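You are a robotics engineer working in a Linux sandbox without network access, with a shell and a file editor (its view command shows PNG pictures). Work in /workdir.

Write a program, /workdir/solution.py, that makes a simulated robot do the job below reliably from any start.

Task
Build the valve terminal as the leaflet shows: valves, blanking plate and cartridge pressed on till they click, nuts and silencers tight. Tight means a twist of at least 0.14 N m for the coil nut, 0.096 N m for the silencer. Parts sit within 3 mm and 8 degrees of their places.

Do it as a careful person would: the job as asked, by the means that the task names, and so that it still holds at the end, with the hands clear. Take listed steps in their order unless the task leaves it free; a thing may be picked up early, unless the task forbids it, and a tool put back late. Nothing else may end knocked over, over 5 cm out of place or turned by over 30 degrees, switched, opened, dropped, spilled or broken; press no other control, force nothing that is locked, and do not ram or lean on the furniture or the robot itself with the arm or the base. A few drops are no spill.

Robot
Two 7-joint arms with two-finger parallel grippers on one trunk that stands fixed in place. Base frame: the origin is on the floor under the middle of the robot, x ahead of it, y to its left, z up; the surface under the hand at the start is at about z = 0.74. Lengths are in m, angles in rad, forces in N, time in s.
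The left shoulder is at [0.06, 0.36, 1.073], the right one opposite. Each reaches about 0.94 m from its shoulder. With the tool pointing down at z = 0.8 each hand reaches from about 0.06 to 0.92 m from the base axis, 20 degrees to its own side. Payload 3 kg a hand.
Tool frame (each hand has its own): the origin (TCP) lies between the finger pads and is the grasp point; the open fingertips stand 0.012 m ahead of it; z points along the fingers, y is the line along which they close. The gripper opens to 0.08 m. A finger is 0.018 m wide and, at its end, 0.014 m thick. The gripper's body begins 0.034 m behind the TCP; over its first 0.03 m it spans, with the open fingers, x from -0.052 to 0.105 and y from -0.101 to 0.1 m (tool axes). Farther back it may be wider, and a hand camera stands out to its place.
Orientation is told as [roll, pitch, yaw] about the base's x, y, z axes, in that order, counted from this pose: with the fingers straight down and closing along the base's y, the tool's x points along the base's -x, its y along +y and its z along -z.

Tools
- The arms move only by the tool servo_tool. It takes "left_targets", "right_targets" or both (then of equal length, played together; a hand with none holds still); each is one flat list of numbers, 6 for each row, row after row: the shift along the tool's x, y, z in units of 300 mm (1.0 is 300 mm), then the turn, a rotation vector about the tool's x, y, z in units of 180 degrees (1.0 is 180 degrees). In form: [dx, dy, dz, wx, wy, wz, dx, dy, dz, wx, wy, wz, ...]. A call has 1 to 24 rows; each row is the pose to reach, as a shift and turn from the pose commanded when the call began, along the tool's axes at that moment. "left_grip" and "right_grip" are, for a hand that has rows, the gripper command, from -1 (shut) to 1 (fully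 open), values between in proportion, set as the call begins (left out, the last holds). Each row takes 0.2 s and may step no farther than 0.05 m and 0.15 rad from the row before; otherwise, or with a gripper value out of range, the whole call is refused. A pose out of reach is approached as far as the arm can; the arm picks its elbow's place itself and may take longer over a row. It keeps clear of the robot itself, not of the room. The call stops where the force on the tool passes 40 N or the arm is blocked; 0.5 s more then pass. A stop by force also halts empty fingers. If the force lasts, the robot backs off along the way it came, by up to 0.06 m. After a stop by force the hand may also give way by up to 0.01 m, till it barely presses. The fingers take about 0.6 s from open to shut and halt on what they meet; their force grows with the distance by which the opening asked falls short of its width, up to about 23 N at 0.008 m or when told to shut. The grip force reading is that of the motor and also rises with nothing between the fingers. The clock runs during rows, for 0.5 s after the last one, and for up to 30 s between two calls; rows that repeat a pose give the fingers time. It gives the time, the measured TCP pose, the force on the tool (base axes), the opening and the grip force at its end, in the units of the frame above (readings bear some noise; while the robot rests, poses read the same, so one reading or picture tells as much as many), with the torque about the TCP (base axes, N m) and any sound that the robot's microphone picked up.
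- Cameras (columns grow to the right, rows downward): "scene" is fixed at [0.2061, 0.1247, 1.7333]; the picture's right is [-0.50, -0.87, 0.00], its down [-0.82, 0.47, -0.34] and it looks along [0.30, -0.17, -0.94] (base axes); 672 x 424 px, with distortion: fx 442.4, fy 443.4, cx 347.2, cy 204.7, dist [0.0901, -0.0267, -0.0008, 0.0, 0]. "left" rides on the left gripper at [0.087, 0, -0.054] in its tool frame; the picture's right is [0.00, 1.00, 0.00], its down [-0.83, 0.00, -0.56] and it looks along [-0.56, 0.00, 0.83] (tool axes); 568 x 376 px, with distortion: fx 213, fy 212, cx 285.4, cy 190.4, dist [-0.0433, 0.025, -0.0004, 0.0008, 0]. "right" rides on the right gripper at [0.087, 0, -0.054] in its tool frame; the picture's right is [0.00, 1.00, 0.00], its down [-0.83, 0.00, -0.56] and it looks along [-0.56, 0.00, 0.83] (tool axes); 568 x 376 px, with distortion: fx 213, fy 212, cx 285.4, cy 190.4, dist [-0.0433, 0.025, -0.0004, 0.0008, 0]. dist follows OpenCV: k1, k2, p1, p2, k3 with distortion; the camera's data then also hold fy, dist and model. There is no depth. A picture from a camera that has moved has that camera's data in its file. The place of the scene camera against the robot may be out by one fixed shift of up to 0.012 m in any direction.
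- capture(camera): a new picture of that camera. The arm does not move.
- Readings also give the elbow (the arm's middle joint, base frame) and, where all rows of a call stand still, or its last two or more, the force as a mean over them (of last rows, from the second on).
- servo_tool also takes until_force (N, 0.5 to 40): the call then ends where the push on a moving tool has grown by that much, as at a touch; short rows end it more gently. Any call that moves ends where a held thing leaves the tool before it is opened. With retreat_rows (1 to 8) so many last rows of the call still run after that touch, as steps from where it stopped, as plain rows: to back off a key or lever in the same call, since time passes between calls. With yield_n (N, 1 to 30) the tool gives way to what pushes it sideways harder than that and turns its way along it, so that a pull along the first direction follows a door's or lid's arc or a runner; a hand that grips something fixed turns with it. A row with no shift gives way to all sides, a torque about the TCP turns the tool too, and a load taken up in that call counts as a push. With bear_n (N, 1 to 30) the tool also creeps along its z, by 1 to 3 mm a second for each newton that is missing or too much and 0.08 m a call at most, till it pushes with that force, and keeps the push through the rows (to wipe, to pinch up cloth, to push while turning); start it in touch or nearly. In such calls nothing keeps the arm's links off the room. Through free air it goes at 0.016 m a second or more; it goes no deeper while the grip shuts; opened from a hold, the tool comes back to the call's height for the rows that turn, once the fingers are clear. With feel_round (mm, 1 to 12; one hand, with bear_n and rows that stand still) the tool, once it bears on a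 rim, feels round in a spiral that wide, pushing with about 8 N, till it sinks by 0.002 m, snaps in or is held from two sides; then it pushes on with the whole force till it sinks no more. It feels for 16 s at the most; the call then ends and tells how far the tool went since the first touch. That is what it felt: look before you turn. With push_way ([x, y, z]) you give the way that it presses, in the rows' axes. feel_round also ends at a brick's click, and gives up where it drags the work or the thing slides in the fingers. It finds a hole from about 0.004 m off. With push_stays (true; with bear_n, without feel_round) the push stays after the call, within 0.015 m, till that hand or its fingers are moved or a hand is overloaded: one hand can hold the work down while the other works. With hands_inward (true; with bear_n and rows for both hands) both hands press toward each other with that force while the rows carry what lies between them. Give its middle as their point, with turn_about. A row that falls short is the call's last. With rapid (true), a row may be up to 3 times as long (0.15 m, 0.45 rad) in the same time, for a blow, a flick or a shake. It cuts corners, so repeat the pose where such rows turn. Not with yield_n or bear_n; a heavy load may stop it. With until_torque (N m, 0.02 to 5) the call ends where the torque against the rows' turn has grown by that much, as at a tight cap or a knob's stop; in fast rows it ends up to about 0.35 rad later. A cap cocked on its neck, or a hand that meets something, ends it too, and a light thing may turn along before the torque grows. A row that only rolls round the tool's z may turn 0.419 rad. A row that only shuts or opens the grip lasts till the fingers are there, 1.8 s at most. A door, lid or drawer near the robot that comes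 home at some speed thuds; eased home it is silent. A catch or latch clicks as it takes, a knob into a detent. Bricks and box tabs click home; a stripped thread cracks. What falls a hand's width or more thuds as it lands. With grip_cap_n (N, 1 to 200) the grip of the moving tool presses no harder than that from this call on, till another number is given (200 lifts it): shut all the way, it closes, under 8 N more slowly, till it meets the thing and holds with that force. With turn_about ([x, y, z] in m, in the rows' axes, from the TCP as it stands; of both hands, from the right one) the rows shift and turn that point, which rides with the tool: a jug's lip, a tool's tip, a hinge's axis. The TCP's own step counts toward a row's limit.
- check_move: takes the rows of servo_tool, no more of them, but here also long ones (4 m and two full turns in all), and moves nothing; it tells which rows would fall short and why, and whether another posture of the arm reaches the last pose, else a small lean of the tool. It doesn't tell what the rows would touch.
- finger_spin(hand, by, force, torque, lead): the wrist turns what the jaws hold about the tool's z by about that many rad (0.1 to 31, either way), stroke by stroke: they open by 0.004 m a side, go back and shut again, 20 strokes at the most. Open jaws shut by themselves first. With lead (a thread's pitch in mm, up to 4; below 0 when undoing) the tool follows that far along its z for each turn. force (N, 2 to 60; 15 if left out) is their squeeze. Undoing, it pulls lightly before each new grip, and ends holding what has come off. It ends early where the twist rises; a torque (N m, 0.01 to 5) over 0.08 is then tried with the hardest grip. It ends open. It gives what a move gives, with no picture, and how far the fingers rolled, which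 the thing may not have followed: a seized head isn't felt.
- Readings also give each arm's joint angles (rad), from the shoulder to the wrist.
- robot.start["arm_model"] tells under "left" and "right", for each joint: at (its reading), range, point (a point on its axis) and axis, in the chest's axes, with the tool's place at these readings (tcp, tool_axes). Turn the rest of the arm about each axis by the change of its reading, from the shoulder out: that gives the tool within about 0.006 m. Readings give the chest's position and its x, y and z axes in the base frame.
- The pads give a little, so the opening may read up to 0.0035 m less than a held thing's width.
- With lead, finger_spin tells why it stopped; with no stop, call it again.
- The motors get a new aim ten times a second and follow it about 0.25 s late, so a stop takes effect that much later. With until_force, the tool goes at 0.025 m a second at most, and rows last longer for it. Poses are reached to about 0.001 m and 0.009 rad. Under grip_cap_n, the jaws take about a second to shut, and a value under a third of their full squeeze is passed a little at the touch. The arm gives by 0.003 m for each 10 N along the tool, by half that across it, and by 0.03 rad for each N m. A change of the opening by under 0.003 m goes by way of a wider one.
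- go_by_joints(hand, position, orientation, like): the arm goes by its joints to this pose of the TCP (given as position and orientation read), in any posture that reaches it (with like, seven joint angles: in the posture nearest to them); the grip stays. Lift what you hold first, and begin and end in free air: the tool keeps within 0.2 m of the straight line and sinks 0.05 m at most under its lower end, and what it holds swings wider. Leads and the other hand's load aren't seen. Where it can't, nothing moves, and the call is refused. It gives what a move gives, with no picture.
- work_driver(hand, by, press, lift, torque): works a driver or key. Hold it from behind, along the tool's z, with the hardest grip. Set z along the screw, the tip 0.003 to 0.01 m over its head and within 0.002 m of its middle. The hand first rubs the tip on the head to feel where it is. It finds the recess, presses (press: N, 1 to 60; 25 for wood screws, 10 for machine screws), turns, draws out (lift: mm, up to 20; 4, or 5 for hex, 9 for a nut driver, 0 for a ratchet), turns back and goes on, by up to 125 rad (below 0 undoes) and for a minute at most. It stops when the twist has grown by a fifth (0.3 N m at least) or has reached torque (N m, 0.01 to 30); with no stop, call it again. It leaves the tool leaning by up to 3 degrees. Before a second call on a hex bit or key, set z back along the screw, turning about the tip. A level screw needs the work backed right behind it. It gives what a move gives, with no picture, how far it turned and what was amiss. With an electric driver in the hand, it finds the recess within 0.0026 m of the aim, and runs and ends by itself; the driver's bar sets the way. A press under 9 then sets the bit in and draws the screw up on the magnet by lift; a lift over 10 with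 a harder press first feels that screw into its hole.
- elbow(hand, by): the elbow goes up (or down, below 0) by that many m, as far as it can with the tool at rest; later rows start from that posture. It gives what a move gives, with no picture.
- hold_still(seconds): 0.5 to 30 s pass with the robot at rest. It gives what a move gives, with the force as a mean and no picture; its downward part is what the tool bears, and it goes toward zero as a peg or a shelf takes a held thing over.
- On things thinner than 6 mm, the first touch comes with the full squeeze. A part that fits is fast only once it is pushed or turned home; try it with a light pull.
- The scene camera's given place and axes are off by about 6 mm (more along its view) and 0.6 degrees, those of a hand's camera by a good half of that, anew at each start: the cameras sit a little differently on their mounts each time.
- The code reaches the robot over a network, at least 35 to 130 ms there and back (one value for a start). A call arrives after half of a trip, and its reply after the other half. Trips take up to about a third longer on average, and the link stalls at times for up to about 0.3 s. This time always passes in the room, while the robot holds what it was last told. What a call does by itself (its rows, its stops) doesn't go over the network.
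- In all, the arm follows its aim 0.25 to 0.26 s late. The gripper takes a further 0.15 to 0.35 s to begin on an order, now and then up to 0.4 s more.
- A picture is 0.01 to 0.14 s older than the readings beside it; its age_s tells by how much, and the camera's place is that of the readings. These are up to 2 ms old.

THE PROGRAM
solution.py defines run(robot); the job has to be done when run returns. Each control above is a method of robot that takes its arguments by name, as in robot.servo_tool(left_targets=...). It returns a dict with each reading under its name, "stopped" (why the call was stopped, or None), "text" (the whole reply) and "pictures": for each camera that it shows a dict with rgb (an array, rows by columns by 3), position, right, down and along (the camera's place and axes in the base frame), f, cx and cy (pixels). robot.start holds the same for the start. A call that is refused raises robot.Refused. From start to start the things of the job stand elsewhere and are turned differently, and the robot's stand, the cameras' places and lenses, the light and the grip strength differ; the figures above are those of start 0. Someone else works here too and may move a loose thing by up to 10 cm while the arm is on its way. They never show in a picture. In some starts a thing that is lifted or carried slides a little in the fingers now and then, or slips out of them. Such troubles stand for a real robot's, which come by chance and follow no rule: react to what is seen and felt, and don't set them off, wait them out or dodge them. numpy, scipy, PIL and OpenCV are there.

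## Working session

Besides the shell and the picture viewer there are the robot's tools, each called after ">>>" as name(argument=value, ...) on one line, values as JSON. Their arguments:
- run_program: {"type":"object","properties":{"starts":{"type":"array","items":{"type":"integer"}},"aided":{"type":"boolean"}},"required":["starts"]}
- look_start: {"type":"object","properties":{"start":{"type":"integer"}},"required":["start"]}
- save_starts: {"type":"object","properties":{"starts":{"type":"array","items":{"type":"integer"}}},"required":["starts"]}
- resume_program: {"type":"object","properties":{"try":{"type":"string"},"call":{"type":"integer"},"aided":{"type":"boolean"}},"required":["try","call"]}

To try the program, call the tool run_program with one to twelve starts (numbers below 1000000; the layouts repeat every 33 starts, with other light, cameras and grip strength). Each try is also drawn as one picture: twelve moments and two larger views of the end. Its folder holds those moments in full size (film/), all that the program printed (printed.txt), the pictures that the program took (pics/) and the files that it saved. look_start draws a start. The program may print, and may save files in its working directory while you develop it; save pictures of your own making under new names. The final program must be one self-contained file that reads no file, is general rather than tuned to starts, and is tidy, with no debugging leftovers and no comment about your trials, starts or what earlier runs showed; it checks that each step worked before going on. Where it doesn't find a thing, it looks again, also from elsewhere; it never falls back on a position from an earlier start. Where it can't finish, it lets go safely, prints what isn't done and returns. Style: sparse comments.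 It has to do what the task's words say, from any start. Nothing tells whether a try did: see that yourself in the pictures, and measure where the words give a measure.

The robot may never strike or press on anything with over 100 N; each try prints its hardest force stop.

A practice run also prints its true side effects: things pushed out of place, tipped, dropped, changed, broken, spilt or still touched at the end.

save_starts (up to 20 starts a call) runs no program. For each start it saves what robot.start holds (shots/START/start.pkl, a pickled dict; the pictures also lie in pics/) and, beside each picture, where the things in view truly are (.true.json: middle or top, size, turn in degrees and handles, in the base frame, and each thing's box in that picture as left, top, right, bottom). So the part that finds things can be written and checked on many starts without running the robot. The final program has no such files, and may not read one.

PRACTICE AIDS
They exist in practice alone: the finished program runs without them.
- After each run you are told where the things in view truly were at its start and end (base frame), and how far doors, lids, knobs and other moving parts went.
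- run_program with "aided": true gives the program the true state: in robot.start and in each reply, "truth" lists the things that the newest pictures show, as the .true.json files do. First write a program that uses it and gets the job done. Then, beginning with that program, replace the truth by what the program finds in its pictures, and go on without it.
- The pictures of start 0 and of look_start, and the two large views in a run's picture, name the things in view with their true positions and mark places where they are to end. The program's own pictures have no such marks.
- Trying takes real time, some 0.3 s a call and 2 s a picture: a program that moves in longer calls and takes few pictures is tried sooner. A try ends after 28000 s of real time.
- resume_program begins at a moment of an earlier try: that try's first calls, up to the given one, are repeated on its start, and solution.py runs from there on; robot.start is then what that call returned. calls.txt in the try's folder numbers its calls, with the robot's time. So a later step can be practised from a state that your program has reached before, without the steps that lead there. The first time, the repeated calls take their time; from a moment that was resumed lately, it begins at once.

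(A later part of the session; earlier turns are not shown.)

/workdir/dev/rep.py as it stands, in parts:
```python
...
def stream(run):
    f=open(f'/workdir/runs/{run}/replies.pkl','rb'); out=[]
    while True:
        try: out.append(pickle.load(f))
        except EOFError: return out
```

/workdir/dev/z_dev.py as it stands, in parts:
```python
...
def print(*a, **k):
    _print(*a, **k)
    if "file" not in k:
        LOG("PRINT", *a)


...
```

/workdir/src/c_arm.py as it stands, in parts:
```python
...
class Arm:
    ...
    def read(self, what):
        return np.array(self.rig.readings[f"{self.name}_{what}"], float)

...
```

```bash
cd /workdir; cat src/i_skills.py src/j_job.py
```

```text
# ---------------------------------------------------------------- handling

class Load:
    """A part in the fingers, with its pose in the tool frame."""

    def __init__(self, kind, pose, width):
        self.kind, self.pose, self.width = kind, pose, width


class Thread:
    """Turns to the seat and the twist asked for; the pitch, then heights over the foot and widths to spin and to tighten at."""

    def __init__(self, turns, torque, *sizes):
        self.turns, self.torque = turns, torque
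        self.pitch, self.level, self.width, self.knurl, self.knurl_width = np.array(sizes) * MM


THREADS = {NUT: Thread(6, 0.14, 1.25, 9.5, 21.2, 8.5, 21.2), SILENCER: Thread(3, 0.096, 1, 28, 15, 18.5, 18.6)}


def rings(*radii):
    return [np.zeros(3)] + [rot(2 * np.pi * k / n * Z) @ -X * radius for radius, n in radii for k in range(n)]


class Hands(Bench):
    """Takes parts, puts them down, and fits them."""

    SEARCH = rings((1.0 * MM, 5), (2.0 * MM, 7))
    turns = 0.0

    def confirm(self, arm, part, room):
        """Checks on the part from above it; False if it turned out to lie otherwise than was thought."""
        sight = self.sight_of(part, self.look(arm))
        if part.doubts > 1 or not shows([sight], part):
            return True
        pose = settle([sight.view], part.kind, part.pose, room.relief) if tilt_of(part.pose) < DEG else part.pose
        if quality([sight], part.kind, pose) > 0.45 and part.kind.apart(pose, part.pose) < 2.5 * MM:
            turn = difference(pose, part.pose)[3:] * (not part.kind.round)
            part.pose = nudge(part.pose, np.r_[difference(pose, part.pose, part.kind.core)[:3], turn], part.kind.core)
            return True
        LOG("doubt", part.kind.name, quality([sight], part.kind, pose), part.kind.apart(pose, part.pose) * 1000)
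        part.doubts += 1
        self.forget(part)
        self.search(part.kind, part.centre)
        return False

    def take(self, plan):
        """Picks the part up; False if the plan has to be made anew."""
        arm, part = plan.arm, plan.part
        pick = part.pose @ plan.grip
        slant = 0.03 * upward(pick) * (abs(pick[2, 1]) > 0.05)
        part.failures.append(pick)
        self.use(arm)
        self.travel(arm, shifted(pick, slant), plan.width + SPARE)
        if not self.confirm(arm, part, self.room(part)):
            return False
        pick = part.pose @ plan.grip
        self.forget(part)
        for goal in (shifted(pick, slant if slant.any() else 0.025 * Z), pick):
            if self.feel(arm, goal) and norm(arm.pose[:3, 3] - pick[:3, 3]) > 3 * MM:
                raise Mishap(f"something is in the way to the {part.kind.name}")
        if arm.miss(pick) > 2 * MM:
            self.feel(arm, pick)
        arm.grip(0)
        LOG("grip", plan.width * 1000, arm.width * 1000, float(arm.read("finger_force")), arm.force)
        if not 0.7 * plan.width < arm.width < plan.width + 4.5 * MM:
            arm.grip(plan.width + SPARE)
            raise Mishap(f"the fingers missed the {part.kind.name}")
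        self.gone.remove(part)
        nominal = inv(plan.grip)
        off = difference(inv(arm.pose) @ part.pose, nominal, plan.grip[:3, 3])
        self.load = Load(part.kind, nudge(nominal, off * [1, 0, 1, 0, 1, 0], plan.grip[:3, 3]), arm.width)
        if slant.any():
            self.play(arm, straight(arm.pose, shifted(arm.pose, slant), 0.01))
        return True

    def inspect_load(self, arm):
        """Measures how the part sits in the fingers; it may have slid up or down."""
        view, kind = self.look(arm), self.load.kind
        start, pivot = arm.pose @ self.load.pose, inv(self.load.pose)[:3, 3]
        prior = spread([0.3 * MM, 0.3 * MM, 1.5 * MM], [0.004, 0.004, 0.1 if kind in VALVES else 0.005])
        slides = np.arange(-4, 9) * 1.5 * MM
        poses, _, found = map(np.array, zip(*(align([view], kind.outline, shifted(start, -slide * Z), prior, (3, 2, 1.5), pivot)
                                              for slide in slides)))
        total, area = Sight(view).likeness(kind, poses, True)
        moved = abs(difference(poses, start, pivot)[:, 2])
        k = np.argmax(found + 0.3 * total / (area + 1e-6) / kind.clarity - 6 * moved - 0.04 * (moved > 2 * MM))
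        LOG("load", kind.name, found[k], total[k] / (area[k] + 1e-6) / kind.clarity, difference(poses[k], start, pivot) * 1000,
            TRUTH(self.rig.board @ poses[k], kind))
        if found[k] > 0.25:
            self.load.pose = inv(arm.pose) @ poses[k]

    def let_go(self, arm):
        width, self.load = self.load.width, None
        arm.grip(width + SPARE)

    def put_down(self, plan):
        arm, kind = plan.arm, plan.part.kind
        self.carry(arm, plan.goal)
        level = (plan.goal @ inv(self.load.pose))[2, 3]
        self.inspect_load(arm)
        goal = plan.goal @ inv(self.load.pose)
        goal[2, 3] = min(goal[2, 3], level) - 4 * MM
        self.feel(arm, goal, 3)
        pose = arm.pose @ self.load.pose
        height = apply(pose, kind.shape.corners)[:, 2].min()
        LOG("down", height * 1000)
        self.let_go(arm)
        if height > 8 * MM:
            raise Mishap(f"the {kind.name} came down on something")
        self.loose.append(Part(kind, at_rest(kind, shifted(pose, -height * Z))))

    def height(self, arm, goal):
        """How far the load is above the goal."""
        return (arm.pose @ self.load.pose)[2, 3] - goal[2, 3]

    def touches(self, arm, goal, lead):
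        """Sets the load down on the goal, then on spots round it, and yields its height; astray, that is lead."""
        self.carry(arm, goal)
        self.inspect_load(arm)
        for offset in self.SEARCH:
            hover = shifted(goal, offset + (lead + 3.5 * MM) * Z) @ inv(self.load.pose)
            if hover[2, 3] < arm.pose[2, 3]:
                self.feel(arm, hover)
            else:
                above = shifted(arm.pose, (hover[2, 3] - arm.pose[2, 3]) * Z)
                self.play(arm, [above, *arm.path(above, hover), hover])
            self.trim(arm, hover, self.load.pose[:3, 3])
            LOG("hover", offset * 1000, ((arm.pose @ self.load.pose)[:3, 3] - goal[:3, 3]) * 1000)
            self.feel(arm, shifted(arm.pose, -(lead + 7.5 * MM) * Z), 4)
            LOG("touch", ((arm.pose @ self.load.pose)[:3, 3] - goal[:3, 3]) * 1000, arm.force)
            if self.height(arm, goal) > 3 * MM:
                self.inspect_load(arm)
            yield self.height(arm, goal)
        raise Mishap(f"the {self.load.kind.name} did not go on")

    def sink(self, arm, goal):
        """Feels round with the load till it slides down to the goal; True if it got there."""
        for _ in range(3):
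            if self.height(arm, goal) > 3 * MM:
                stopped = self.play(arm, [arm.pose] * 2, bear_n=5, feel_round=2, push_way=(-arm.pose[2, :3]).tolist())
                LOG("sink", ((arm.pose @ self.load.pose)[:3, 3] - goal[:3, 3]) * 1000, arm.force, stopped)
        return self.height(arm, goal) <= 3 * MM

    def press(self, arm, force):
        """Pushes down till a catch takes or the force is reached, and steers against any sideways load."""
        start, catches, pushed = arm.pose, self.rig.catches, np.zeros(3)
        inward = unit((apply(inv(self.rig.board), arm.shoulder) - start[:3, 3]) * [1, 1, 0])
        sideways = np.zeros(3)
        for _ in range(12):
            step = (0.25 * inward - Z) * 2 * MM + 0.1 * MM * sideways
            stopped = self.play(arm, [shifted(arm.pose, step)] * 3)
            pushed, sideways = (pushed + step) * (not stopped), arm.force * [1, 1, 0]
            LOG("press", arm.force, (arm.pose[:3, 3] - start[:3, 3]) * 1000, self.rig.catches)
            if stopped or self.rig.catches > catches or arm.force[2] > force - 3 or start[2, 3] - arm.pose[2, 3] > 8 * MM:
                break
        if pushed.any():
            self.play(arm, [shifted(arm.pose, arm.pose[:3, 3] - start[:3, 3] - pushed)] * 2)

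    def holds_fast(self, arm):
        """Pulls lightly at the load."""
        start = arm.pose
        for _ in range(7):
            self.play(arm, [shifted(arm.pose, MM * Z)] * 4)
            LOG("pull", arm.force, (arm.pose[:3, 3] - start[:3, 3]) * 1000)
            if arm.force[2] < -1.2 or arm.pose[2, 3] - start[2, 3] > 3 * MM:
                break
        return arm.force[2] < -1.2

    def prod(self, part, force):
        """Presses on the top of a fitted part with the shut fingertips; returns how much too high they met it."""
        top = apply(part.pose, np.r_[HOLDS[part.kind][0][0][0] * MM, 0, part.kind.shape.corners[:, 2].max()])
        yaws, pitches = (a.ravel() * DEG for a in np.meshgrid(ANYHOW, (0, 8, -8, 15, -15, 22)))
        tools = frame(top + 9 * MM * abs(np.sin(pitches))[:, None] * Z, attitude(yaws, pitches)) @ frame(-12 * MM * Z)
        costs = self.room().crowding(shifted(tools, 2 * MM * Z), 0) + 5 * abs(pitches)
        for arm in self.arms:
            rolls = arm.polar(self.rig.board @ np.concatenate([[arm.pose], tools]))[:, 5]
            total = costs + strain(arm, tools) + 0.1 * abs(rolls[1:] - rolls[0])
            if np.isfinite(total.min()):
                break
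        else:
            raise Mishap(f"no room to press on the {part.kind.name}")
        tool = tools[total.argmin()]
        self.use(arm)
        self.travel(arm, tool, 0.0)
        self.feel(arm, shifted(tool, -3 * MM * Z), 4)
        height = arm.pose[2, 3] - tool[2, 3]
        if force:
            self.press(arm, force)
        LOG("prod", part.kind.name, height * 1000, (arm.pose[2, 3] - tool[2, 3]) * 1000, lean_of(tool) / DEG, self.rig.catches)
        return min(height, arm.pose[2, 3] - tool[2, 3])

    def roll(self, arm, axis, angle, sink=0.0, **options):
        """Grips and turns clockwise round the upright axis; returns whether a torque stopped it, and how far it got."""
        start, upright = arm.pose, lean_of(arm.pose) < 3 * DEG
        n = int(np.ceil(angle / (0.4 if upright else 0.14)))
        shares = np.arange(n + 1) / n
        if upright:
            rows = start @ frame(sink * shares[:, None] * Z, rot(angle * shares[:, None] * Z))
        else:
            rows = shifted(twirl(start, axis, angle * shares), -sink * shares[:, None] * Z)
        stopped = self.play(arm, rows, 0.0, **options, **({"yield_n": 2} if upright and sink else {}))
        before, after = arm.polar(self.rig.board @ np.array([start, arm.pose]))[:, 5]
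        LOG("roll", after - before, stopped[-60:-50], arm.pose[:3, 3] * 1000, arm.width * 1000, arm.force, arm.read("ft_torque")[2], self.rig.catches, YAW(arm))
        return "torque" in stopped, after - before

    def stroke(self, arm, axis, angle):
        return self.roll(arm, axis, angle, (0.3 + 0.17 * angle) * MM, until_torque=0.1)

    def regrip(self, arm, tool, width, room):
        """Opens and goes to the start of a stroke."""
        start, axis = arm.pose, tool[:3, 3] + 8 * MM * tool[:3, 2]
        beside = norm(start[:3, 3] - tool[:3, 3]) < 0.015 and abs(tool[2, 0] - start[2, 0]) < 3 * DEG and arm.swivel < 1.5
        if beside:
            before, after = arm.polar(self.rig.board @ np.array([start, tool]))[:, 5]
            n = int(np.ceil(abs(after - before) / (0.4 if lean_of(tool) < 3 * DEG else 0.14) + 0.01))
            way = twirl(tool, axis, (before - after) * np.linspace(1, 0, n + 1))
            beside = np.isfinite(room.crowding(way, width)).all()
        if beside:
            arm.grip(width + SPARE)
            self.play(arm, list(way) + [tool], rapid=True)
        else:
            arm.grip(max(arm.width, width + SPARE))
            self.use(arm)
            self.travel(arm, tool, width + SPARE)
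            if self.feel(arm, tool) and arm.miss(tool) > 3 * MM:
                raise Mishap("something is in the way of the fingers")

    def start_thread(self, arm, goal):
        """Turns the load onto its thread."""
        thread, room = THREADS[self.load.kind], self.room()
        axis = goal[:3, 3] + thread.level * Z
        for height in self.touches(arm, shifted(goal, thread.turns * thread.pitch * Z), 4 * MM):
            if height < 3.5 * MM:
                way = twirl(arm.pose, axis, np.arange(1, 50) * 0.1)
                rolls = arm.polar(self.rig.board @ way)[:, 5] - arm.sense * arm.range[6].mean()
                free = (room.crowding(way, self.load.width) < 1) & np.isfinite(strain(arm, way)) & (rolls < 2.5)
                self.turns = self.stroke(arm, axis, 0.1 * max(1, np.argmin(np.r_[free, False])))[1] / (2 * np.pi)
                if self.holds_fast(arm):
                    return self.let_go(arm)

    def strokes(self, part, level, width):
        """Brings the open fingers to the part again and again; yields the arm, the axis and the angle it can turn by."""
        axis, room = part.pose[:3, 3] + level * Z, self.room(part)
        arm, tool, angle = plan_stroke(axis, width, room, self.arms)
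        if angle < 0.3:
            raise Mishap(f"no room to turn the {part.kind.name}")
        while True:
            self.regrip(arm, tool, width, room)
            self.trim(arm, tool, 8 * MM * Z, (0.3 if part.kind is NUT else 0.6) * MM)
            yield arm, axis, angle

    def tighten(self, part, thread):
        """Turns on in small steps; True once the part has withstood more than the twist asked for."""
        twists = []
        for arm, axis, angle in self.strokes(part, thread.knurl, thread.knurl_width):
            for _ in range(int(min(angle, 1.3) / 0.09)):
                # Plain rows, because the hand's recoil from a torque stop would loosen the thread again.
                self.roll(arm, axis, 0.09)
                twists = sorted(twists + [arm.read("ft_torque")[2]])
                tight = len(twists) > 6 and twists[-3] > thread.torque + np.interp(len(twists), (12, 40), (0.06, 0.005))
                if tight or len(twists) > 55:
                    LOG("tight", tight, len(twists), np.array(twists[-5:]))
                    arm.grip(thread.knurl_width + SPARE)
                    return tight

    def screw(self, part):
        """Runs a part that is on its thread down to the seat, and tightens it."""
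        thread = THREADS[part.kind]
        self.turns = min(self.turns, thread.turns - 1)
        for arm, axis, angle in self.strokes(part, thread.level, thread.width):
            resisted, gained = self.stroke(arm, axis, angle)
            if arm.width < 0.7 * thread.width:
                self.fitted.remove(part)
                raise Mishap(f"the {part.kind.name} came off")
            self.turns += max(gained, 0.5) / (2 * np.pi)
            if self.turns > thread.turns + (-0.3 if resisted else 0.7):
                break
        LOG("screwed", self.turns)
        arm.grip(thread.width + SPARE)
        if not self.tighten(part, thread):
            raise Mishap(f"the {part.kind.name} is not tight yet")


# ---------------------------------------------------------------- the job

def steps(kinds, x, ys, z):
    return [Part(kind, frame(np.array([x, y, z]) * MM)) for kind, y in zip(kinds, ys)]


LEAFLET = (steps(VALVES + [PLATE], 22, STATIONS, TOP) + steps([COIL] * 3, 28, STATIONS, 62) + steps([NUT] * 3, 28, STATIONS, 94)
           + steps([CARTRIDGE], -33, [0], 31) + steps([SILENCER] * 2, -33, [62, -62], 31))
AWKWARD = 4.0
DARING = range(4)
PROUD = 2.7 * MM


class Job(Hands):
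    def reach(self, part, room, pitch=np.pi):
        """The cost of the easiest way to take the part, with the fingers at most pitch off its axis."""
        return min((costs[0] for *_, costs in takings(part, room, self.arms, pitch)), default=np.inf)

    def outlook(self, part, step, room):
        """The cost of fitting the part from where it is. For one that lies, some chance keeps the same move from coming again."""
        if tilt_of(part.pose) > 45 * DEG:
            return 20 + min(self.reach(part, room, 50 * DEG), 10) + self.rng.uniform(0, 1)
        fit = plan_fit(part, step.pose, room, self.arms)
        return fit.cost if fit else 20

    def rest_plan(self, part, step, shun=()):
        """A way to stand the part on a free place, if possible one from which it can be fitted."""
        room = self.room(part)
        plans, tried = plan_rests(part, clearings(room, (part.centre, step.centre), shun), room, self.arms), []
        for plan in plans:
            if len(tried) < 10 and all(part.kind.apart(plan.goal, other.goal) > 0.015 for other in tried):
                tried.append(plan)
                plan.then = self.outlook(Part(part.kind, at_rest(part.kind, plan.goal)), step, room)
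                if plan.then < AWKWARD:
                    break
        return min(tried, key=lambda plan: plan.cost + 2 * plan.then, default=None)

    def rescue_plan(self):
        """A way to move a part that the coming steps would put out of the fingers' reach."""
        todo = [step for step in LEAFLET if step not in self.fitted]
        for part in [part for part in self.loose if not part.vetted]:
            part.vetted = True
            last = max(k for k, step in enumerate(todo) if step.kind is part.kind)
            later = [other for other in self.loose if other is not part and any(step.kind is other.kind for step in todo[last:])]
            for self.daring in DARING:
                then = self.reach(part, Room(self.fitted + todo[:last] + later, self.daring))
                now = self.reach(part, self.room(part)) if then > 3 else then
                plan = now < then - 1 and self.rest_plan(part, todo[last]) if np.isfinite(now) else self.clearing_plan(part)
                if plan:
                    part.vetted = False
                    return plan
                if np.isfinite(now):
                    break

    def clearing_plan(self, part):
        """A way to move a neighbour that keeps the fingers from the part."""
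        near = sorted((other for other in self.loose if other is not part and norm(other.centre - part.centre) < 0.14),
                      key=lambda other: norm(other.centre - part.centre))
        for count, other in enumerate(near, 1):
            if np.isfinite(self.reach(part, self.room(part, *near[:count]))):
                return self.rest_plan(other, next(step for step in LEAFLET[::-1] if step.kind is other.kind), [part.centre])

    def next_plan(self, step):
        def best(plans):
            return min(filter(None, plans), key=lambda plan: plan.cost + 2 * (plan.then or 0), default=None)

        rescue, parts = self.rescue_plan(), [part for part in self.loose if part.kind is step.kind]
        if rescue:
            return rescue
        for self.daring in DARING:
            fit = best(plan_fit(part, step.pose, self.room(part), self.arms) for part in parts)
            if fit and fit.cost < AWKWARD:
                return fit
            rest = best(self.rest_plan(part, step) for part in parts)
            plan = fit if fit and not (rest and rest.then < fit.cost - 1) else rest or best(map(self.clearing_plan, parts))
            if plan:
                return plan
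        for part in parts:
            self.forget(part)
        raise Mishap(f"found no {step.kind.name} that the fingers can get at", 2 if parts else 5)

    def snap_on(self, arm, goal):
        """Presses the load home, or leaves it on its seat for the fingertips to press."""
        catches = self.rig.catches
        for height in self.touches(arm, goal, 7 * MM):
            if self.rig.catches == catches and 3 * MM < height < 6.8 * MM:
                self.press(arm, 12)
                if self.rig.catches == catches:
                    self.inspect_load(arm)
            if self.rig.catches > catches or self.height(arm, goal) < 3 * MM:
                break
        if self.rig.catches == catches:
            self.press(arm, 20)
        self.let_go(arm)

    def mount(self, step, plan):
        if step.kind in THREADS:
            self.start_thread(plan.arm, plan.goal)
        elif step.kind is COIL:
            for _ in self.touches(plan.arm, plan.goal, 41 * MM):
                if self.sink(plan.arm, plan.goal):
                    break
            self.let_go(plan.arm)
        else:
            self.snap_on(plan.arm, plan.goal)
        self.fitted.append(step)

    def place(self, step):
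        """Takes one part in hand; True if that brought the step's part to its place."""
        if not any(part.kind is step.kind for part in self.loose):
            self.search(step.kind)
        plan = self.next_plan(step)
        LOG("plan", plan.part.kind.name, plan.then, self.daring, plan.arm.name, plan.cost, plan.part.centre * 1000, tilt_of(plan.part.pose) / DEG,
            lean_of(plan.grip) / DEG, plan.goal[:3, 3] * 1000)
        if self.take(plan):
            if plan.then is None:
                self.mount(step, plan)
            else:
                self.put_down(plan)
        return step in self.fitted

    def fasten(self, step):
        """Screws a threaded part tight, and sees that it is down and that all catches hold."""
        if step.kind in THREADS:
            self.screw(step)
            if self.prod(step, 18 if step.kind is NUT else 0) > PROUD:
                raise Mishap(f"the {step.kind.name} is not down yet")
        self.secure(step)
        return True

    def secure(self, step):
        """Presses on the snapped parts, from the step's place outward, till the missing clicks are heard or all are home."""
        snapped = [part for part in self.fitted if part.kind not in (COIL, NUT, SILENCER)]
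        nuts = [part for part in self.fitted if part.kind is NUT]
        for part in sorted(snapped, key=lambda part: norm(part.centre - step.centre)):
            top = next((nut for nut in nuts if part.kind in VALVES and abs(nut.centre[1] - part.centre[1]) < MM), part)
            if self.rig.catches < len(snapped) and self.prod(top, 30) > PROUD:
                if part is step:
                    self.fitted.remove(step)
                raise Mishap(f"the {part.kind.name} is not home")
        self.rig.catches = len(snapped)

    def recover(self, kind):
        """Frees the hand after a mishap and finds out where things now are."""
        arm = self.arms[0]
        if self.load:
            self.shed(arm)
        spot = arm.pose[:3, 3] * [1, 1, 0]
        arm.grip(min(arm.width + SPARE, 0.08))
        if self.missing():
            self.search(kind, spot)

    def shed(self, arm):
        """Stands what the hand holds on a free place; what is stuck stays where it is."""
        load, room = self.load, self.room()
        if self.feel(arm, shifted(arm.pose, 0.045 * Z), 8):
            return self.let_go(arm)
        now = arm.pose @ load.pose
        spots = clearings(room, [now[:3, 3]])[0]
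        s, yaw = (a.ravel() for a in np.meshgrid(range(len(spots)), np.array(ANYHOW) * DEG))
        goals = frame(spots[s], rot(yaw[:, None] * Z) @ now[:3, :3])
        goals = room.relief.drop(load.kind, goals)
        tools = goals @ inv(load.pose)
        costs = room.crowding(tools, load.width) + strain(arm, tools) + 0.1 * s + 0.1 * abs(wrap(yaw))
        self.put_down(Plan(0, arm, Part(load.kind, now), inv(load.pose), load.width, goals[costs.argmin()]))

    def persist(self, step):
        """Works on the step till it is done, or till there have been too many mishaps."""
        upset, patience = False, 14
        for _ in range(40):
            try:
                if upset:
                    self.recover(step.kind)
                upset = False
                if (step in self.fitted or self.place(step)) and self.fasten(step):
                    return True
            except Mishap as mishap:
                print(f"Mishap: {mishap}.")
                upset, patience = True, patience - mishap.weight
                if patience <= 0:
                    break
        return False

    def build(self):
        """Works through the leaflet; returns the steps that were not done."""
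        return list(itertools.dropwhile(self.persist, LEAFLET))

    def withdraw(self):
        if self.load:
            self.shed(self.arms[0])
        for arm in self.arms:
            arm.grip(min(arm.width + SPARE, 0.08))
            self.travel(arm, arm.berth)


def run(robot):
    job = Job(robot)
    left = job.build()
    for _ in range(3):
        try:
            job.withdraw()
            break
        except Mishap as mishap:
            print(f"Mishap: {mishap}.")
    print("Not done: " + ", ".join(step.kind.name for step in left) + "." if left else "The valve terminal is built.")
```

```bash
cd /workdir; ls runs/027_start1025; grep -n -E "astray|berth|unwound|MISHAP|plan |slip" -A0 runs/027_start1025/log.txt | tail -40 | cut -c1-420
```

```text
calls.txt
film
film.png
log.txt
pics
printed.txt
replies.pkl
solution.py
67: 158  253.0 plan coil 1.26 0 right 0.78 [-215.83   -3.6    12.02] 12.51 0.00 [-135.   -70.     0.1]
--
71: 170  273.0 plan coil None 0 right 1.26 [-135.2   -71.79   15.91] 0.00 0.00 [ 28. -25.  62.]
--
80: 201  323.8 plan silencer 22.44 right 8.55 pitch 90.00 grip [-7.  0. 16.] 18.60 goal tilt 90.00 [-112.73 -147.35    9.26]
--
85: 218  359.3 plan silencer 0.30 left 8.33 pitch 75.00 grip [-6.56  0.   35.42] 14.60 goal tilt 8.00 [-126.99   70.      0.69]
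86: 219  364.3 berth right [-0.94  0.09  0.6   1.78 -0.06  1.3  -0.33]
87: 220  366.1 unwound [-0.36  0.07 -0.01  1.78 -0.    1.29 -0.37] 4.43
--
90: 227  381.1 MISHAP the silencer slipped out of the fingers
91: 229  387.5 berth left [-0.14  0.05  0.1   1.8  -0.01  1.29 -0.04]
--
93: 241  405.4 plan silencer 22.93 right 8.33 pitch 90.00 grip [-7.  0. 16.] 18.60 goal tilt 90.00 [-124.92  -75.7     9.26]
--
98: 259  437.3 plan silencer 0.24 right 7.35 pitch 75.00 grip [-6.56  0.   35.42] 14.60 goal tilt 8.00 [-126.99  -80.      0.69]
--
100: 267  454.0 astray 53.24 [ 2.44  1.38 -1.05  2.69  2.7   0.4  -3.64] [ 0.41 -0.18  0.83] time_s: 454.0
--
109: 267  454.0 MISHAP the right hand did not get through
--
112: 276  470.8 astray 48.00 [ 1.52  0.22 -0.73  2.31  2.87 -0.57 -1.83] [ 0.37 -0.14  0.92] time_s: 470.8
--
121: 276  470.8 MISHAP the right hand did not get through
122: 279  473.6 astray 557.86 [ 1.46  0.19 -0.72  2.29  2.87 -0.57 -1.91] [ 0.39 -0.15  0.93] time_s: 473.6
--
131: 281  475.1 astray 538.40 [ 1.36  0.17 -0.69  2.28  2.88 -0.57 -1.99] [ 0.4  -0.16  0.94] time_s: 475.1
--
140: 281  475.1 MISHAP the right hand did not get through
141: 284  477.5 astray 519.49 [ 1.28  0.15 -0.66  2.27  2.88 -0.57 -2.06] [ 0.42 -0.18  0.94] time_s: 477.5
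--
151: 286  479.9 astray 500.36 [ 1.09  0.14 -0.52  2.25  2.88 -0.57 -2.13] [ 0.43 -0.19  0.95] time_s: 479.9
--
161: 289  482.2 astray 480.72 [ 0.96  0.12 -0.44  2.24  2.88 -0.57 -2.19] [ 0.45 -0.2   0.95] time_s: 482.2
--
178:    self.travel(other, other.berth)
--
209:    self.travel(other, other.berth)
--
222:    self.travel(other, other.berth)
```

```bash
cd /workdir; grep -n -E "astray" -B4 -A8 runs/027_start1048/log.txt | cut -c1-420 | head -90
```

```text
85- 240  441.8 STATE cartridge [-113.17 -158.51    7.84] [-0.75  0.66 -0.  ] true-believed [0.2 0.3 0.2] yaw -41/177 tilt 90/90
86- 240  441.8 plan cartridge 1.19 left 7.17 pitch 67.50 grip [-8.31  0.   28.44] 15.60 goal tilt 8.00 [-118.48 -157.99    0.69]
87- 241  446.6 berth right [-0.4   0.06  0.21  1.8  -0.01  1.28 -0.18]
88- 246  457.9 grip 15.60 14.90 21.50 [-0.11  0.11  0.01]
89: 249  467.2 astray 10.65 [ 1.52  1.15 -0.84  1.93 -0.05 -0.57 -2.12] [ 0.57 -0.15  0.83] time_s: 467.2
90-left_position: [0.5697, -0.1474, 0.8271]
91-left_orientation: [0.124, 1.012, 2.763]
92-left_wrist_force: [0.3, 0.4, -0.1]
93-left_ft_torque: [0.0, 0.01, 0.04]
94-left_width: 0.0149
95-left_finger_force: 20.9
96-left_joint angles: [1.52, 1.152, -0.845, 1.934, -0.049, -0.574, -2.117]
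97-left_elbow: [0.1362, 
98- 249  467.2 MISHAP the left hand did not get through
99: 252  472.2 astray 239.15 [ 1.51  1.03 -0.81  2.12  0.09 -0.57 -2.26] [ 0.58 -0.08  0.84] time_s: 472.2
100-left_position: [0.5765, -0.0769, 0.8402]
101-left_orientation: [0.098, 0.991, 2.883]
102-left_wrist_force: [0.7, -0.2, -0.4]
103-left_ft_torque: [0.0, 0.03, 0.03]
104-left_width: 0.0149
105-left_finger_force: 21.1
106-left_joint angles: [1.515, 1.031, -0.815, 2.115, 0.091, -0.569, -2.262]
107-left_elbow: [0.1373,
--
125- 362  655.0 berth right [-0.04  0.05 -0.15  1.8   0.    1.28 -0.19]
126- 372  667.6 STATE silencer [-135.14  119.98    9.31] [-0.86 -0.51  0.  ] true-believed [-0.6 -0.2  0.5] yaw 30/174 tilt 90/90
127- 372  667.6 plan silencer 0.56 left 7.50 pitch 75.00 grip [-6.56  0.   35.42] 14.60 goal tilt 8.00 [-126.99  100.      0.69]
128- 377  679.6 grip 14.60 14.40 20.90 [-0.1   0.21  0.09]
129: 380  689.2 astray 61.33 [ 1.79  1.27 -1.15  2.52 -0.08 -0.57 -1.22] [0.56 0.11 0.84] time_s: 689.2
130-left_position: [0.5582, 0.1131, 0.8444]
131-left_orientation: [0.625, 0.895, -2.347]
132-left_wrist_force: [-0.6, 0.1, 0.0]
133-left_ft_torque: [-0.03, -0.03, 0.0]
134-left_width: 0.0144
135-left_finger_force: 20.8
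136-left_joint angles: [1.792, 1.272, -1.152, 2.517, -0.079, -0.569, -1.218]
137-left_elbow: [0.065
```

```bash
cd /workdir; python3 - <<'E'
import pickle, numpy as np
np.set_printoptions(precision=2, suppress=True, linewidth=200)
R = pickle.load(open('runs/027_start1025/replies.pkl','rb'))
print(type(R), len(R), type(R[0]))
r=R[0]
print(r.keys() if isinstance(r,dict) else [type(x) for x in r])
E
cat dev/z_dev.py; cat dev/rep.py
```

```text
import pickle, time, traceback
_log = open("log.txt", "w")
_stream = open("replies.pkl", "wb")
_state = dict(t=0, n=0)


def LOG(*a):
    with np.printoptions(precision=2, suppress=True, linewidth=200):
        print("%4d %6.1f" % (_state["n"], _state["t"]), *["%.2f" % x if isinstance(x, float) else x for x in a], file=_log, flush=True)


def TRUTH(T, kind):
    names = {"coil": "solenoid coil", "cartridge": "supply cartridge"}
    c = apply(T, kind.shape.middle)
    things = [t for t in _state.get("truth") or [] if t["name"] == names.get(kind.name, kind.name)]
    t = min(things, key=lambda t: norm(np.array(t["centre"]) - c), default=None)
    return t and "true-believed %s yaw %.0f/%.0f tilt %s/%.0f" % (np.round((np.array(t["centre"]) - c) * 1000, 1), t["yaw"] + 90, np.arctan2(T[1, 0], T[0, 0]) / DEG, t["tilt"], tilt_of(T) / DEG)


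def YAW(arm):
    p = arm.read("position")
    things = [t for t in _state.get("truth") or [] if t["name"] in ("coil nut", "silencer")]
    t = min(things, key=lambda t: norm(np.array(t["centre"]) - p), default=None)
    return t and "yaw %.0f" % t["yaw"]


class Recorder:
    def __init__(self, robot):
        self.robot, self.start, self.Refused = robot, robot.start, robot.Refused
        pickle.dump(dict(robot.start), _stream)

    def __getattr__(self, name):
        def call(**k):
            _state["n"] += 1
            try:
                r = getattr(self.robot, name)(**k)
            except self.Refused as e:
                pickle.dump((name, k, str(e)), _stream)
                LOG("REFUSED", name, e)
                raise
            _state["t"] = r.get("time_s", _state["t"])
            _state["truth"] = r.get("truth")
            lean = dict(r, pictures={c: dict(p, rgb=None) for c, p in r.get("pictures", {}).items()})
            pickle.dump((name, k, lean), _stream)
            _stream.flush()
            if r["stopped"] and "as was asked" not in r["stopped"] and "torque grew" not in r["stopped"]:
                LOG("STOP", r["stopped"][:160])
            for line in r["text"].splitlines():
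                if line.startswith("heard"):
                    LOG(line)
            return r
        return call


_run, _print = run, print


def print(*a, **k):
    _print(*a, **k)
    if "file" not in k:
        LOG("PRINT", *a)


def run(robot):
    try:
        _run(Recorder(robot))
    except Exception:
        LOG(traceback.format_exc())
        print("CRASH", traceback.format_exc()[-600:])
    print("sim %.0f s, cpu %.0f s, %d calls" % (_state["t"], time.process_time(), _state["n"]))
import pickle
def stream(run):
    f=open(f'/workdir/runs/{run}/replies.pkl','rb'); out=[]
    while True:
        try: out.append(pickle.load(f))
        except EOFError: return outTraceback (most recent call last):
  File "<stdin>", line 4, in <module>
KeyError: 0
```

```bash
cd /workdir; sed -n 96,122p runs/027_start1025/log.txt | cut -c1-300; sed -n 260,282p runs/027_start1025/calls.txt | cut -c1-200
```

```text
 251  427.1 down 1.22
 259  437.3 STATE silencer [-124.9   -90.05    9.29] [-0.03 -1.    0.  ] true-believed [ 0.  -0.4  0. ] yaw -90/159 tilt 90/90
 259  437.3 plan silencer 0.24 right 7.35 pitch 75.00 grip [-6.56  0.   35.42] 14.60 goal tilt 8.00 [-126.99  -80.      0.69]
 264  446.9 grip 14.60 14.10 36.00 [ 0.04 -0.33  0.22]
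 267  454.0 astray 53.24 [ 2.44  1.38 -1.05  2.69  2.7   0.4  -3.64] [ 0.41 -0.18  0.83] time_s: 454.0
left_position: [0.639, 0.3883, 1.1496]
left_orientation: [0.004, -0.002, 0.004]
left_wrist_force: [0.0, 0.4, 0.1]
left_ft_torque: [0.01, 0.02, 0.0]
left_width: 0.0101
left_finger_force: 0.0
left_joint angles: [-0.141, 0.054, 0.096, 1.799, -0.009, 1.288, -0.04]
left_elbow: [0.1604, 0.36
 267  454.0 MISHAP the right hand did not get through
 270  459.0 load silencer 0.25 1.03 [ -0.01   0.04 -10.15   0.1   -0.11  -0.04] true-believed [-0.9 -0.3 10.4] yaw -37/-3 tilt 30/32
 271  462.2 down -11.24
 276  470.8 astray 48.00 [ 1.52  0.22 -0.73  2.31  2.87 -0.57 -1.83] [ 0.37 -0.14  0.92] time_s: 470.8
left_position: [0.639, 0.3883, 1.1496]
left_orientation: [0.004, -0.002, 0.004]
left_wrist_force: [0.1, 0.0, -0.4]
left_ft_torque: [0.0, -0.03, -0.01]
left_width: 0.0101
left_finger_force: 0.2
left_joint angles: [-0.141, 0.054, 0.096, 1.799, -0.009, 1.288, -0.04]
left_elbow: [0.1604, 0
 276  470.8 MISHAP the right hand did not get through
 279  473.6 astray 557.86 [ 1.46  0.19 -0.72  2.29  2.87 -0.57 -1.91] [ 0.39 -0.15  0.93] time_s: 473.6
260 440.8 s servo_tool
261 440.9 s capture
262 443.8 s servo_tool
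263 445.8 s servo_tool
264 446.9 s servo_tool
265 452.5 s servo_tool
266 453.3 s servo_tool
267 454.0 s servo_tool
268 456.6 s servo_tool
269 459.0 s servo_tool
270 459.1 s capture
271 462.2 s servo_tool
272 463.7 s servo_tool
273 464.9 s servo_tool
274 466.3 s servo_tool
275 470.1 s servo_tool
276 470.8 s servo_tool
277 471.6 s servo_tool
278 472.8 s servo_tool
279 473.6 s servo_tool
280 474.4 s servo_tool
281 475.1 s servo_tool
282 475.9 s servo_tool
```

```bash
cd /workdir; cat > tmp/j.py <<'E'
import sys, numpy as np
np.set_printoptions(precision=2, suppress=True, linewidth=220)
exec(open('dev/rep.py').read())
S=stream(sys.argv[1]); a,b=int(sys.argv[2]),int(sys.argv[3])
if len(sys.argv)>4: print(S[0]['arm_model'])
for n in range(a,b):
    name,k,r=S[n]
    if name=='capture' or isinstance(r,str): print(n,name); continue
    h='left' if 'left_targets' in k or k.get('hand')=='left' else 'right'
    extra=[l for l in r['text'].splitlines() if not l.startswith(('left_','right_','time_s','chest'))]
    print(n,name[:5],h[0],len(k.get(h+'_targets',[]))//6,'R' if k.get('rapid') else ' ', np.array(r[h+'_position']), np.array(r[h+'_orientation']), np.array(r[h+'_joint angles']), ' '.join(extra)[:260])
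E
python3 tmp/j.py 027_start1025 256 289 m
```

```text
{'left': {'at': [0.12165, -0.09966, 0.1138, 2.12424, 0.01257, 1.11649, 0.22986], 'range': [[-2.86234, 2.86234], [-1.72788, 1.72788], [-2.86234, 2.86234], [0.10472, 3.03687], [-2.86234, 2.86234], [-0.57596, 3.12414], [-3.64774, 2.07694]], 'point': [[0.06, 0.36, 0.0], [0.06, 0.36, 0.0], [0.0288, 0.3638, 0.3144], [0.1086, 0.3446, 0.3226], [0.4796, 0.2569, 0.2282], [0.4796, 0.2569, 0.2282], [0.5653, 0.2369, 0.1212]], 'axis': [[0.0, 0.0, -1.0], [0.1214, 0.9926, 0.0], [0.0988, -0.0121, -0.995], [0.2327, 0.9725, 0.0113], [-0.875, 0.2043, 0.4389], [0.2274, 0.9738, 0.0], [0.0, 0.0, 1.0]], 'slides': [False, False, False, False, False, False, False], 'tcp': [0.5653, 0.2369, 0.0212], 'tool_axes': [[-1.0, -0.0005, 0.0], [-0.0005, 1.0, 0.0], [0.0, 0.0, -1.0]]}, 'right': {'at': [0.21904, -0.09355, 0.09704, 2.25828, 0.011, 0.97651, 0.3091], 'range': [[-2.86234, 2.86234], [-1.72788, 1.72788], [-2.86234, 2.86234], [0.10472, 3.03687], [-2.86234, 2.86234], [-0.57596, 3.12414], [-3.64774, 2.07694]], 'point': [[0.06, -0.36, 0.0], [0.06, -0.36, 0.0], [0.0312, -0.3664, 0.3146], [0.1092, -0.3409, 0.3223], [0.456, -0.229, 0.1756], [0.456, -0.229, 0.1756], [0.5398, -0.2022, 0.0686]], 'axis': [[0.0, 0.0, 1.0], [-0.2173, 0.9761, 0.0], [-0.0912, -0.0203, 0.9956], [-0.3104, 0.9506, -0.009], [0.7891, 0.2523, -0.56], [-0.3045, 0.9525, 0.0], [-0.0001, 0.0, -1.0]], 'slides': [False, False, False, False, False, False, False], 'tcp': [0.5398, -0.2022, -0.0314], 'tool_axes': [[-1.0, -0.0004, 0.0001], [-0.0004, 1.0, 0.0], [-0.0001, 0.0, -1.0]]}}
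256 servo r 8 R [ 0.44 -0.17  0.93] [-0.    0.17  0.46] [-0.18 -0.05  0.65  2.48  0.04  0.88 -0.02] right joints allow a turn about the tool's z of: [2.094, -3.491]
257 capture
258 servo r 8 R [ 0.42 -0.23  0.93] [ 0.   -0.26  1.55] [ 0.03 -0.29  0.3   2.79  0.58  0.63 -1.71] right joints allow a turn about the tool's z of: [4.189, -2.094]
259 capture
260 servo r 5 R [ 0.42 -0.2   0.84] [ 0.   -0.26  1.54] [ 0.12  0.07  0.34  2.75  0.82  0.29 -1.87] right joints allow a turn about the tool's z of: [3.84, -1.745]
261 capture
262 servo r 11   [ 0.41 -0.2   0.79] [ 0.   -0.26  1.55] [ 0.07  0.27  0.41  2.69  1.02  0.15 -2.1 ] right joints allow a turn about the tool's z of: [4.189, -3.316]
263 servo r 6   [ 0.42 -0.2   0.76] [ 0.   -0.26  1.55] [-0.01  0.39  0.49  2.65  1.07  0.07 -2.18] right joints allow a turn about the tool's z of: [4.363, -3.316]
264 servo r 1   [ 0.42 -0.2   0.76] [ 0.   -0.26  1.54] [-0.01  0.39  0.49  2.65  1.08  0.06 -2.18] right joints allow a turn about the tool's z of: [4.363, -3.316]
265 servo r 24   [ 0.41 -0.18  0.83] [-0.48  0.8   2.58] [ 2.44  1.38 -1.05  2.69  2.71  0.4  -3.64] right hand out of reach, approached as far as the arm can: row 23 (row 23: the arm would meet the robot's body; short by 0.002 m and 0.07 rad) right joints allow a turn about the tool's z of: [5.934, 0.0]
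266 servo r 5   [ 0.41 -0.18  0.83] [-0.48  0.8   2.58] [ 2.44  1.38 -1.05  2.69  2.7   0.4  -3.64] right hand out of reach, approached as far as the arm can: row 1 (row 1: the arm would meet the robot's body; short by 0.001 m and 0.087 rad) right joints allow a turn about the tool's z of: [5.934, 0.0]
267 servo r 6   [ 0.41 -0.18  0.83] [-0.48  0.8   2.58] [ 2.44  1.38 -1.05  2.69  2.7   0.4  -3.64] right hand out of reach, approached as far as the arm can: row 1 (row 1: the arm would meet the robot's body; short by 0.001 m and 0.087 rad) right joints allow a turn about the tool's z of: [5.934, 0.0]
268 servo r 10   [ 0.41 -0.18  0.88] [-0.48  0.8   2.58] [ 2.56  1.42 -1.15  2.78  2.47  0.47 -3.41] right joints allow a turn about the tool's z of: [6.283, -0.524]
269 servo r 7   [ 0.41 -0.17  0.83] [-0.48  0.8   2.58] [ 2.56  1.56 -0.99  2.71  2.58  0.49 -3.33] right joints allow a turn about the tool's z of: [0.0, -0.524]
270 capture
271 servo r 11   [ 0.41 -0.17  0.78] [-0.48  0.8   2.58] [ 2.56  1.66 -0.87  2.63  2.68  0.49 -3.27] right joints allow a turn about the tool's z of: [0.0, -0.349] stopped in row 11 (right hand): the force on the tool changed by as much as was asked; the commanded pose now lies on the row's line, as far along as the tool got
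272 servo r 1   [ 0.41 -0.17  0.78] [-0.48  0.8   2.58] [ 2.56  1.66 -0.87  2.63  2.68  0.49 -3.27] right joints allow a turn about the tool's z of: [0.0, -0.349]
273 servo r 1   [ 0.41 -0.17  0.78] [-0.48  0.8   2.58] [ 2.56  1.66 -0.87  2.63  2.68  0.49 -3.27] right joints allow a turn about the tool's z of: [0.0, -0.349]
274 servo r 4 R [ 0.41 -0.17  0.87] [-0.48  0.8   2.58] [ 2.61  1.53 -1.1   2.79  2.44  0.54 -3.27] right joints allow a turn about the tool's z of: [6.109, -0.524]
275 servo r 19 R [ 0.37 -0.14  0.92] [-0.05 -0.32 -0.23] [ 1.52  0.22 -0.73  2.31  2.85 -0.57 -1.85] right hand out of reach, approached as far as the arm can: row 16 (row 16: joint 5, 6 at its end (1 is at the shoulder); short by 0.007 m and 0.122 rad) right joints allow a turn about the tool's z of: [3.84, -1.745]
276 servo r 5 R [ 0.37 -0.14  0.92] [-0.04 -0.31 -0.27] [ 1.52  0.22 -0.73  2.31  2.87 -0.57 -1.83] right hand out of reach, approached as far as the arm can: row 1 (row 1: joint 5, 6 at its end (1 is at the shoulder); short by 0.004 m and 0.052 rad) right joints allow a turn about the tool's z of: [3.84, -1.92]
277 servo r 1   [ 0.37 -0.14  0.92] [-0.04 -0.31 -0.27] [ 1.52  0.22 -0.73  2.31  2.87 -0.57 -1.83] right joints allow a turn about the tool's z of: [3.84, -1.92]
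278 servo r 19 R [ 0.38 -0.15  0.93] [-0.02 -0.32 -0.26] [ 1.5   0.2  -0.73  2.3   2.85 -0.57 -1.85] right hand out of reach, approached as far as the arm can: row 3 (row 3: joint 5, 6 at its end (1 is at the shoulder); short by 0.023 m and 0.017 rad) right joints allow a turn about the tool's z of: [3.84, -1.745]
279 servo r 17 R [ 0.39 -0.15  0.93] [-0.02 -0.31 -0.26] [ 1.46  0.19 -0.72  2.29  2.87 -0.57 -1.91] right hand out of reach, approached as far as the arm can: row 1 (row 1: joint 5, 6 at its end (1 is at the shoulder); short by 0.02 m and 0.017 rad) right joints allow a turn about the tool's z of: [3.84, -1.745]
280 servo r 16 R [ 0.4  -0.16  0.93] [-0.02 -0.31 -0.26] [ 1.42  0.19 -0.72  2.29  2.88 -0.57 -1.95] right hand out of reach, approached as far as the arm can: row 1 (row 1: joint 5, 6 at its end (1 is at the shoulder); short by 0.023 m and 0.017 rad) right joints allow a turn about the tool's z of: [4.014, -1.745]
281 servo r 17 R [ 0.4  -0.16  0.94] [-0.01 -0.3  -0.25] [ 1.36  0.17 -0.69  2.28  2.88 -0.57 -1.99] right hand out of reach, approached as far as the arm can: row 1 (row 1: joint 5, 6 at its end (1 is at the shoulder); short by 0.021 m and 0.017 rad) right joints allow a turn about the tool's z of: [4.014, -1.745]
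282 servo r 1   [ 0.4  -0.16  0.94] [-0.01 -0.3  -0.25] [ 1.36  0.17 -0.69  2.28  2.88 -0.57 -1.98] right joints allow a turn about the tool's z of: [4.014, -1.745]
283 servo r 16 R [ 0.41 -0.17  0.94] [-0.01 -0.3  -0.24] [ 1.31  0.17 -0.66  2.27  2.88 -0.57 -2.02] right hand out of reach, approached as far as the arm can: row 1 (row 1: joint 5, 6 at its end (1 is at the shoulder); short by 0.022 m and 0.017 rad) right joints allow a turn about the tool's z of: [4.014, -1.745]
284 servo r 16 R [ 0.42 -0.18  0.94] [-0.   -0.31 -0.24] [ 1.28  0.15 -0.66  2.27  2.88 -0.57 -2.06] right hand out of reach, approached as far as the arm can: row 1 (row 1: joint 5, 6 at its end (1 is at the shoulder); short by 0.021 m and 0.017 rad) right joints allow a turn about the tool's z of: [4.014, -1.571]
285 servo r 15 R [ 0.43 -0.18  0.94] [ 0.   -0.3  -0.23] [ 1.15  0.14 -0.56  2.25  2.88 -0.57 -2.1 ] right hand out of reach, approached as far as the arm can: row 1 (row 1: joint 5, 6 at its end (1 is at the shoulder); short by 0.023 m and 0.035 rad) right joints allow a turn about the tool's z of: [4.014, -1.571]
286 servo r 15 R [ 0.43 -0.19  0.95] [ 0.01 -0.3  -0.22] [ 1.09  0.14 -0.52  2.25  2.88 -0.57 -2.13] right hand out of reach, approached as far as the arm can: row 1 (row 1: joint 5, 6 at its end (1 is at the shoulder); short by 0.022 m and 0.017 rad) right joints allow a turn about the tool's z of: [4.189, -1.571]
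287 servo r 1   [ 0.43 -0.19  0.95] [ 0.01 -0.3  -0.22] [ 1.09  0.14 -0.52  2.25  2.88 -0.57 -2.13] right joints allow a turn about the tool's z of: [4.189, -1.571]
288 servo r 14 R [ 0.44 -0.2   0.95] [ 0.01 -0.3  -0.21] [ 1.02  0.13 -0.48  2.24  2.88 -0.57 -2.17] right hand out of reach, approached as far as the arm can: row 1 (row 1: joint 5, 6 at its end (1 is at the shoulder); short by 0.023 m and 0.035 rad) right joints allow a turn about the tool's z of: [4.189, -1.571]
```

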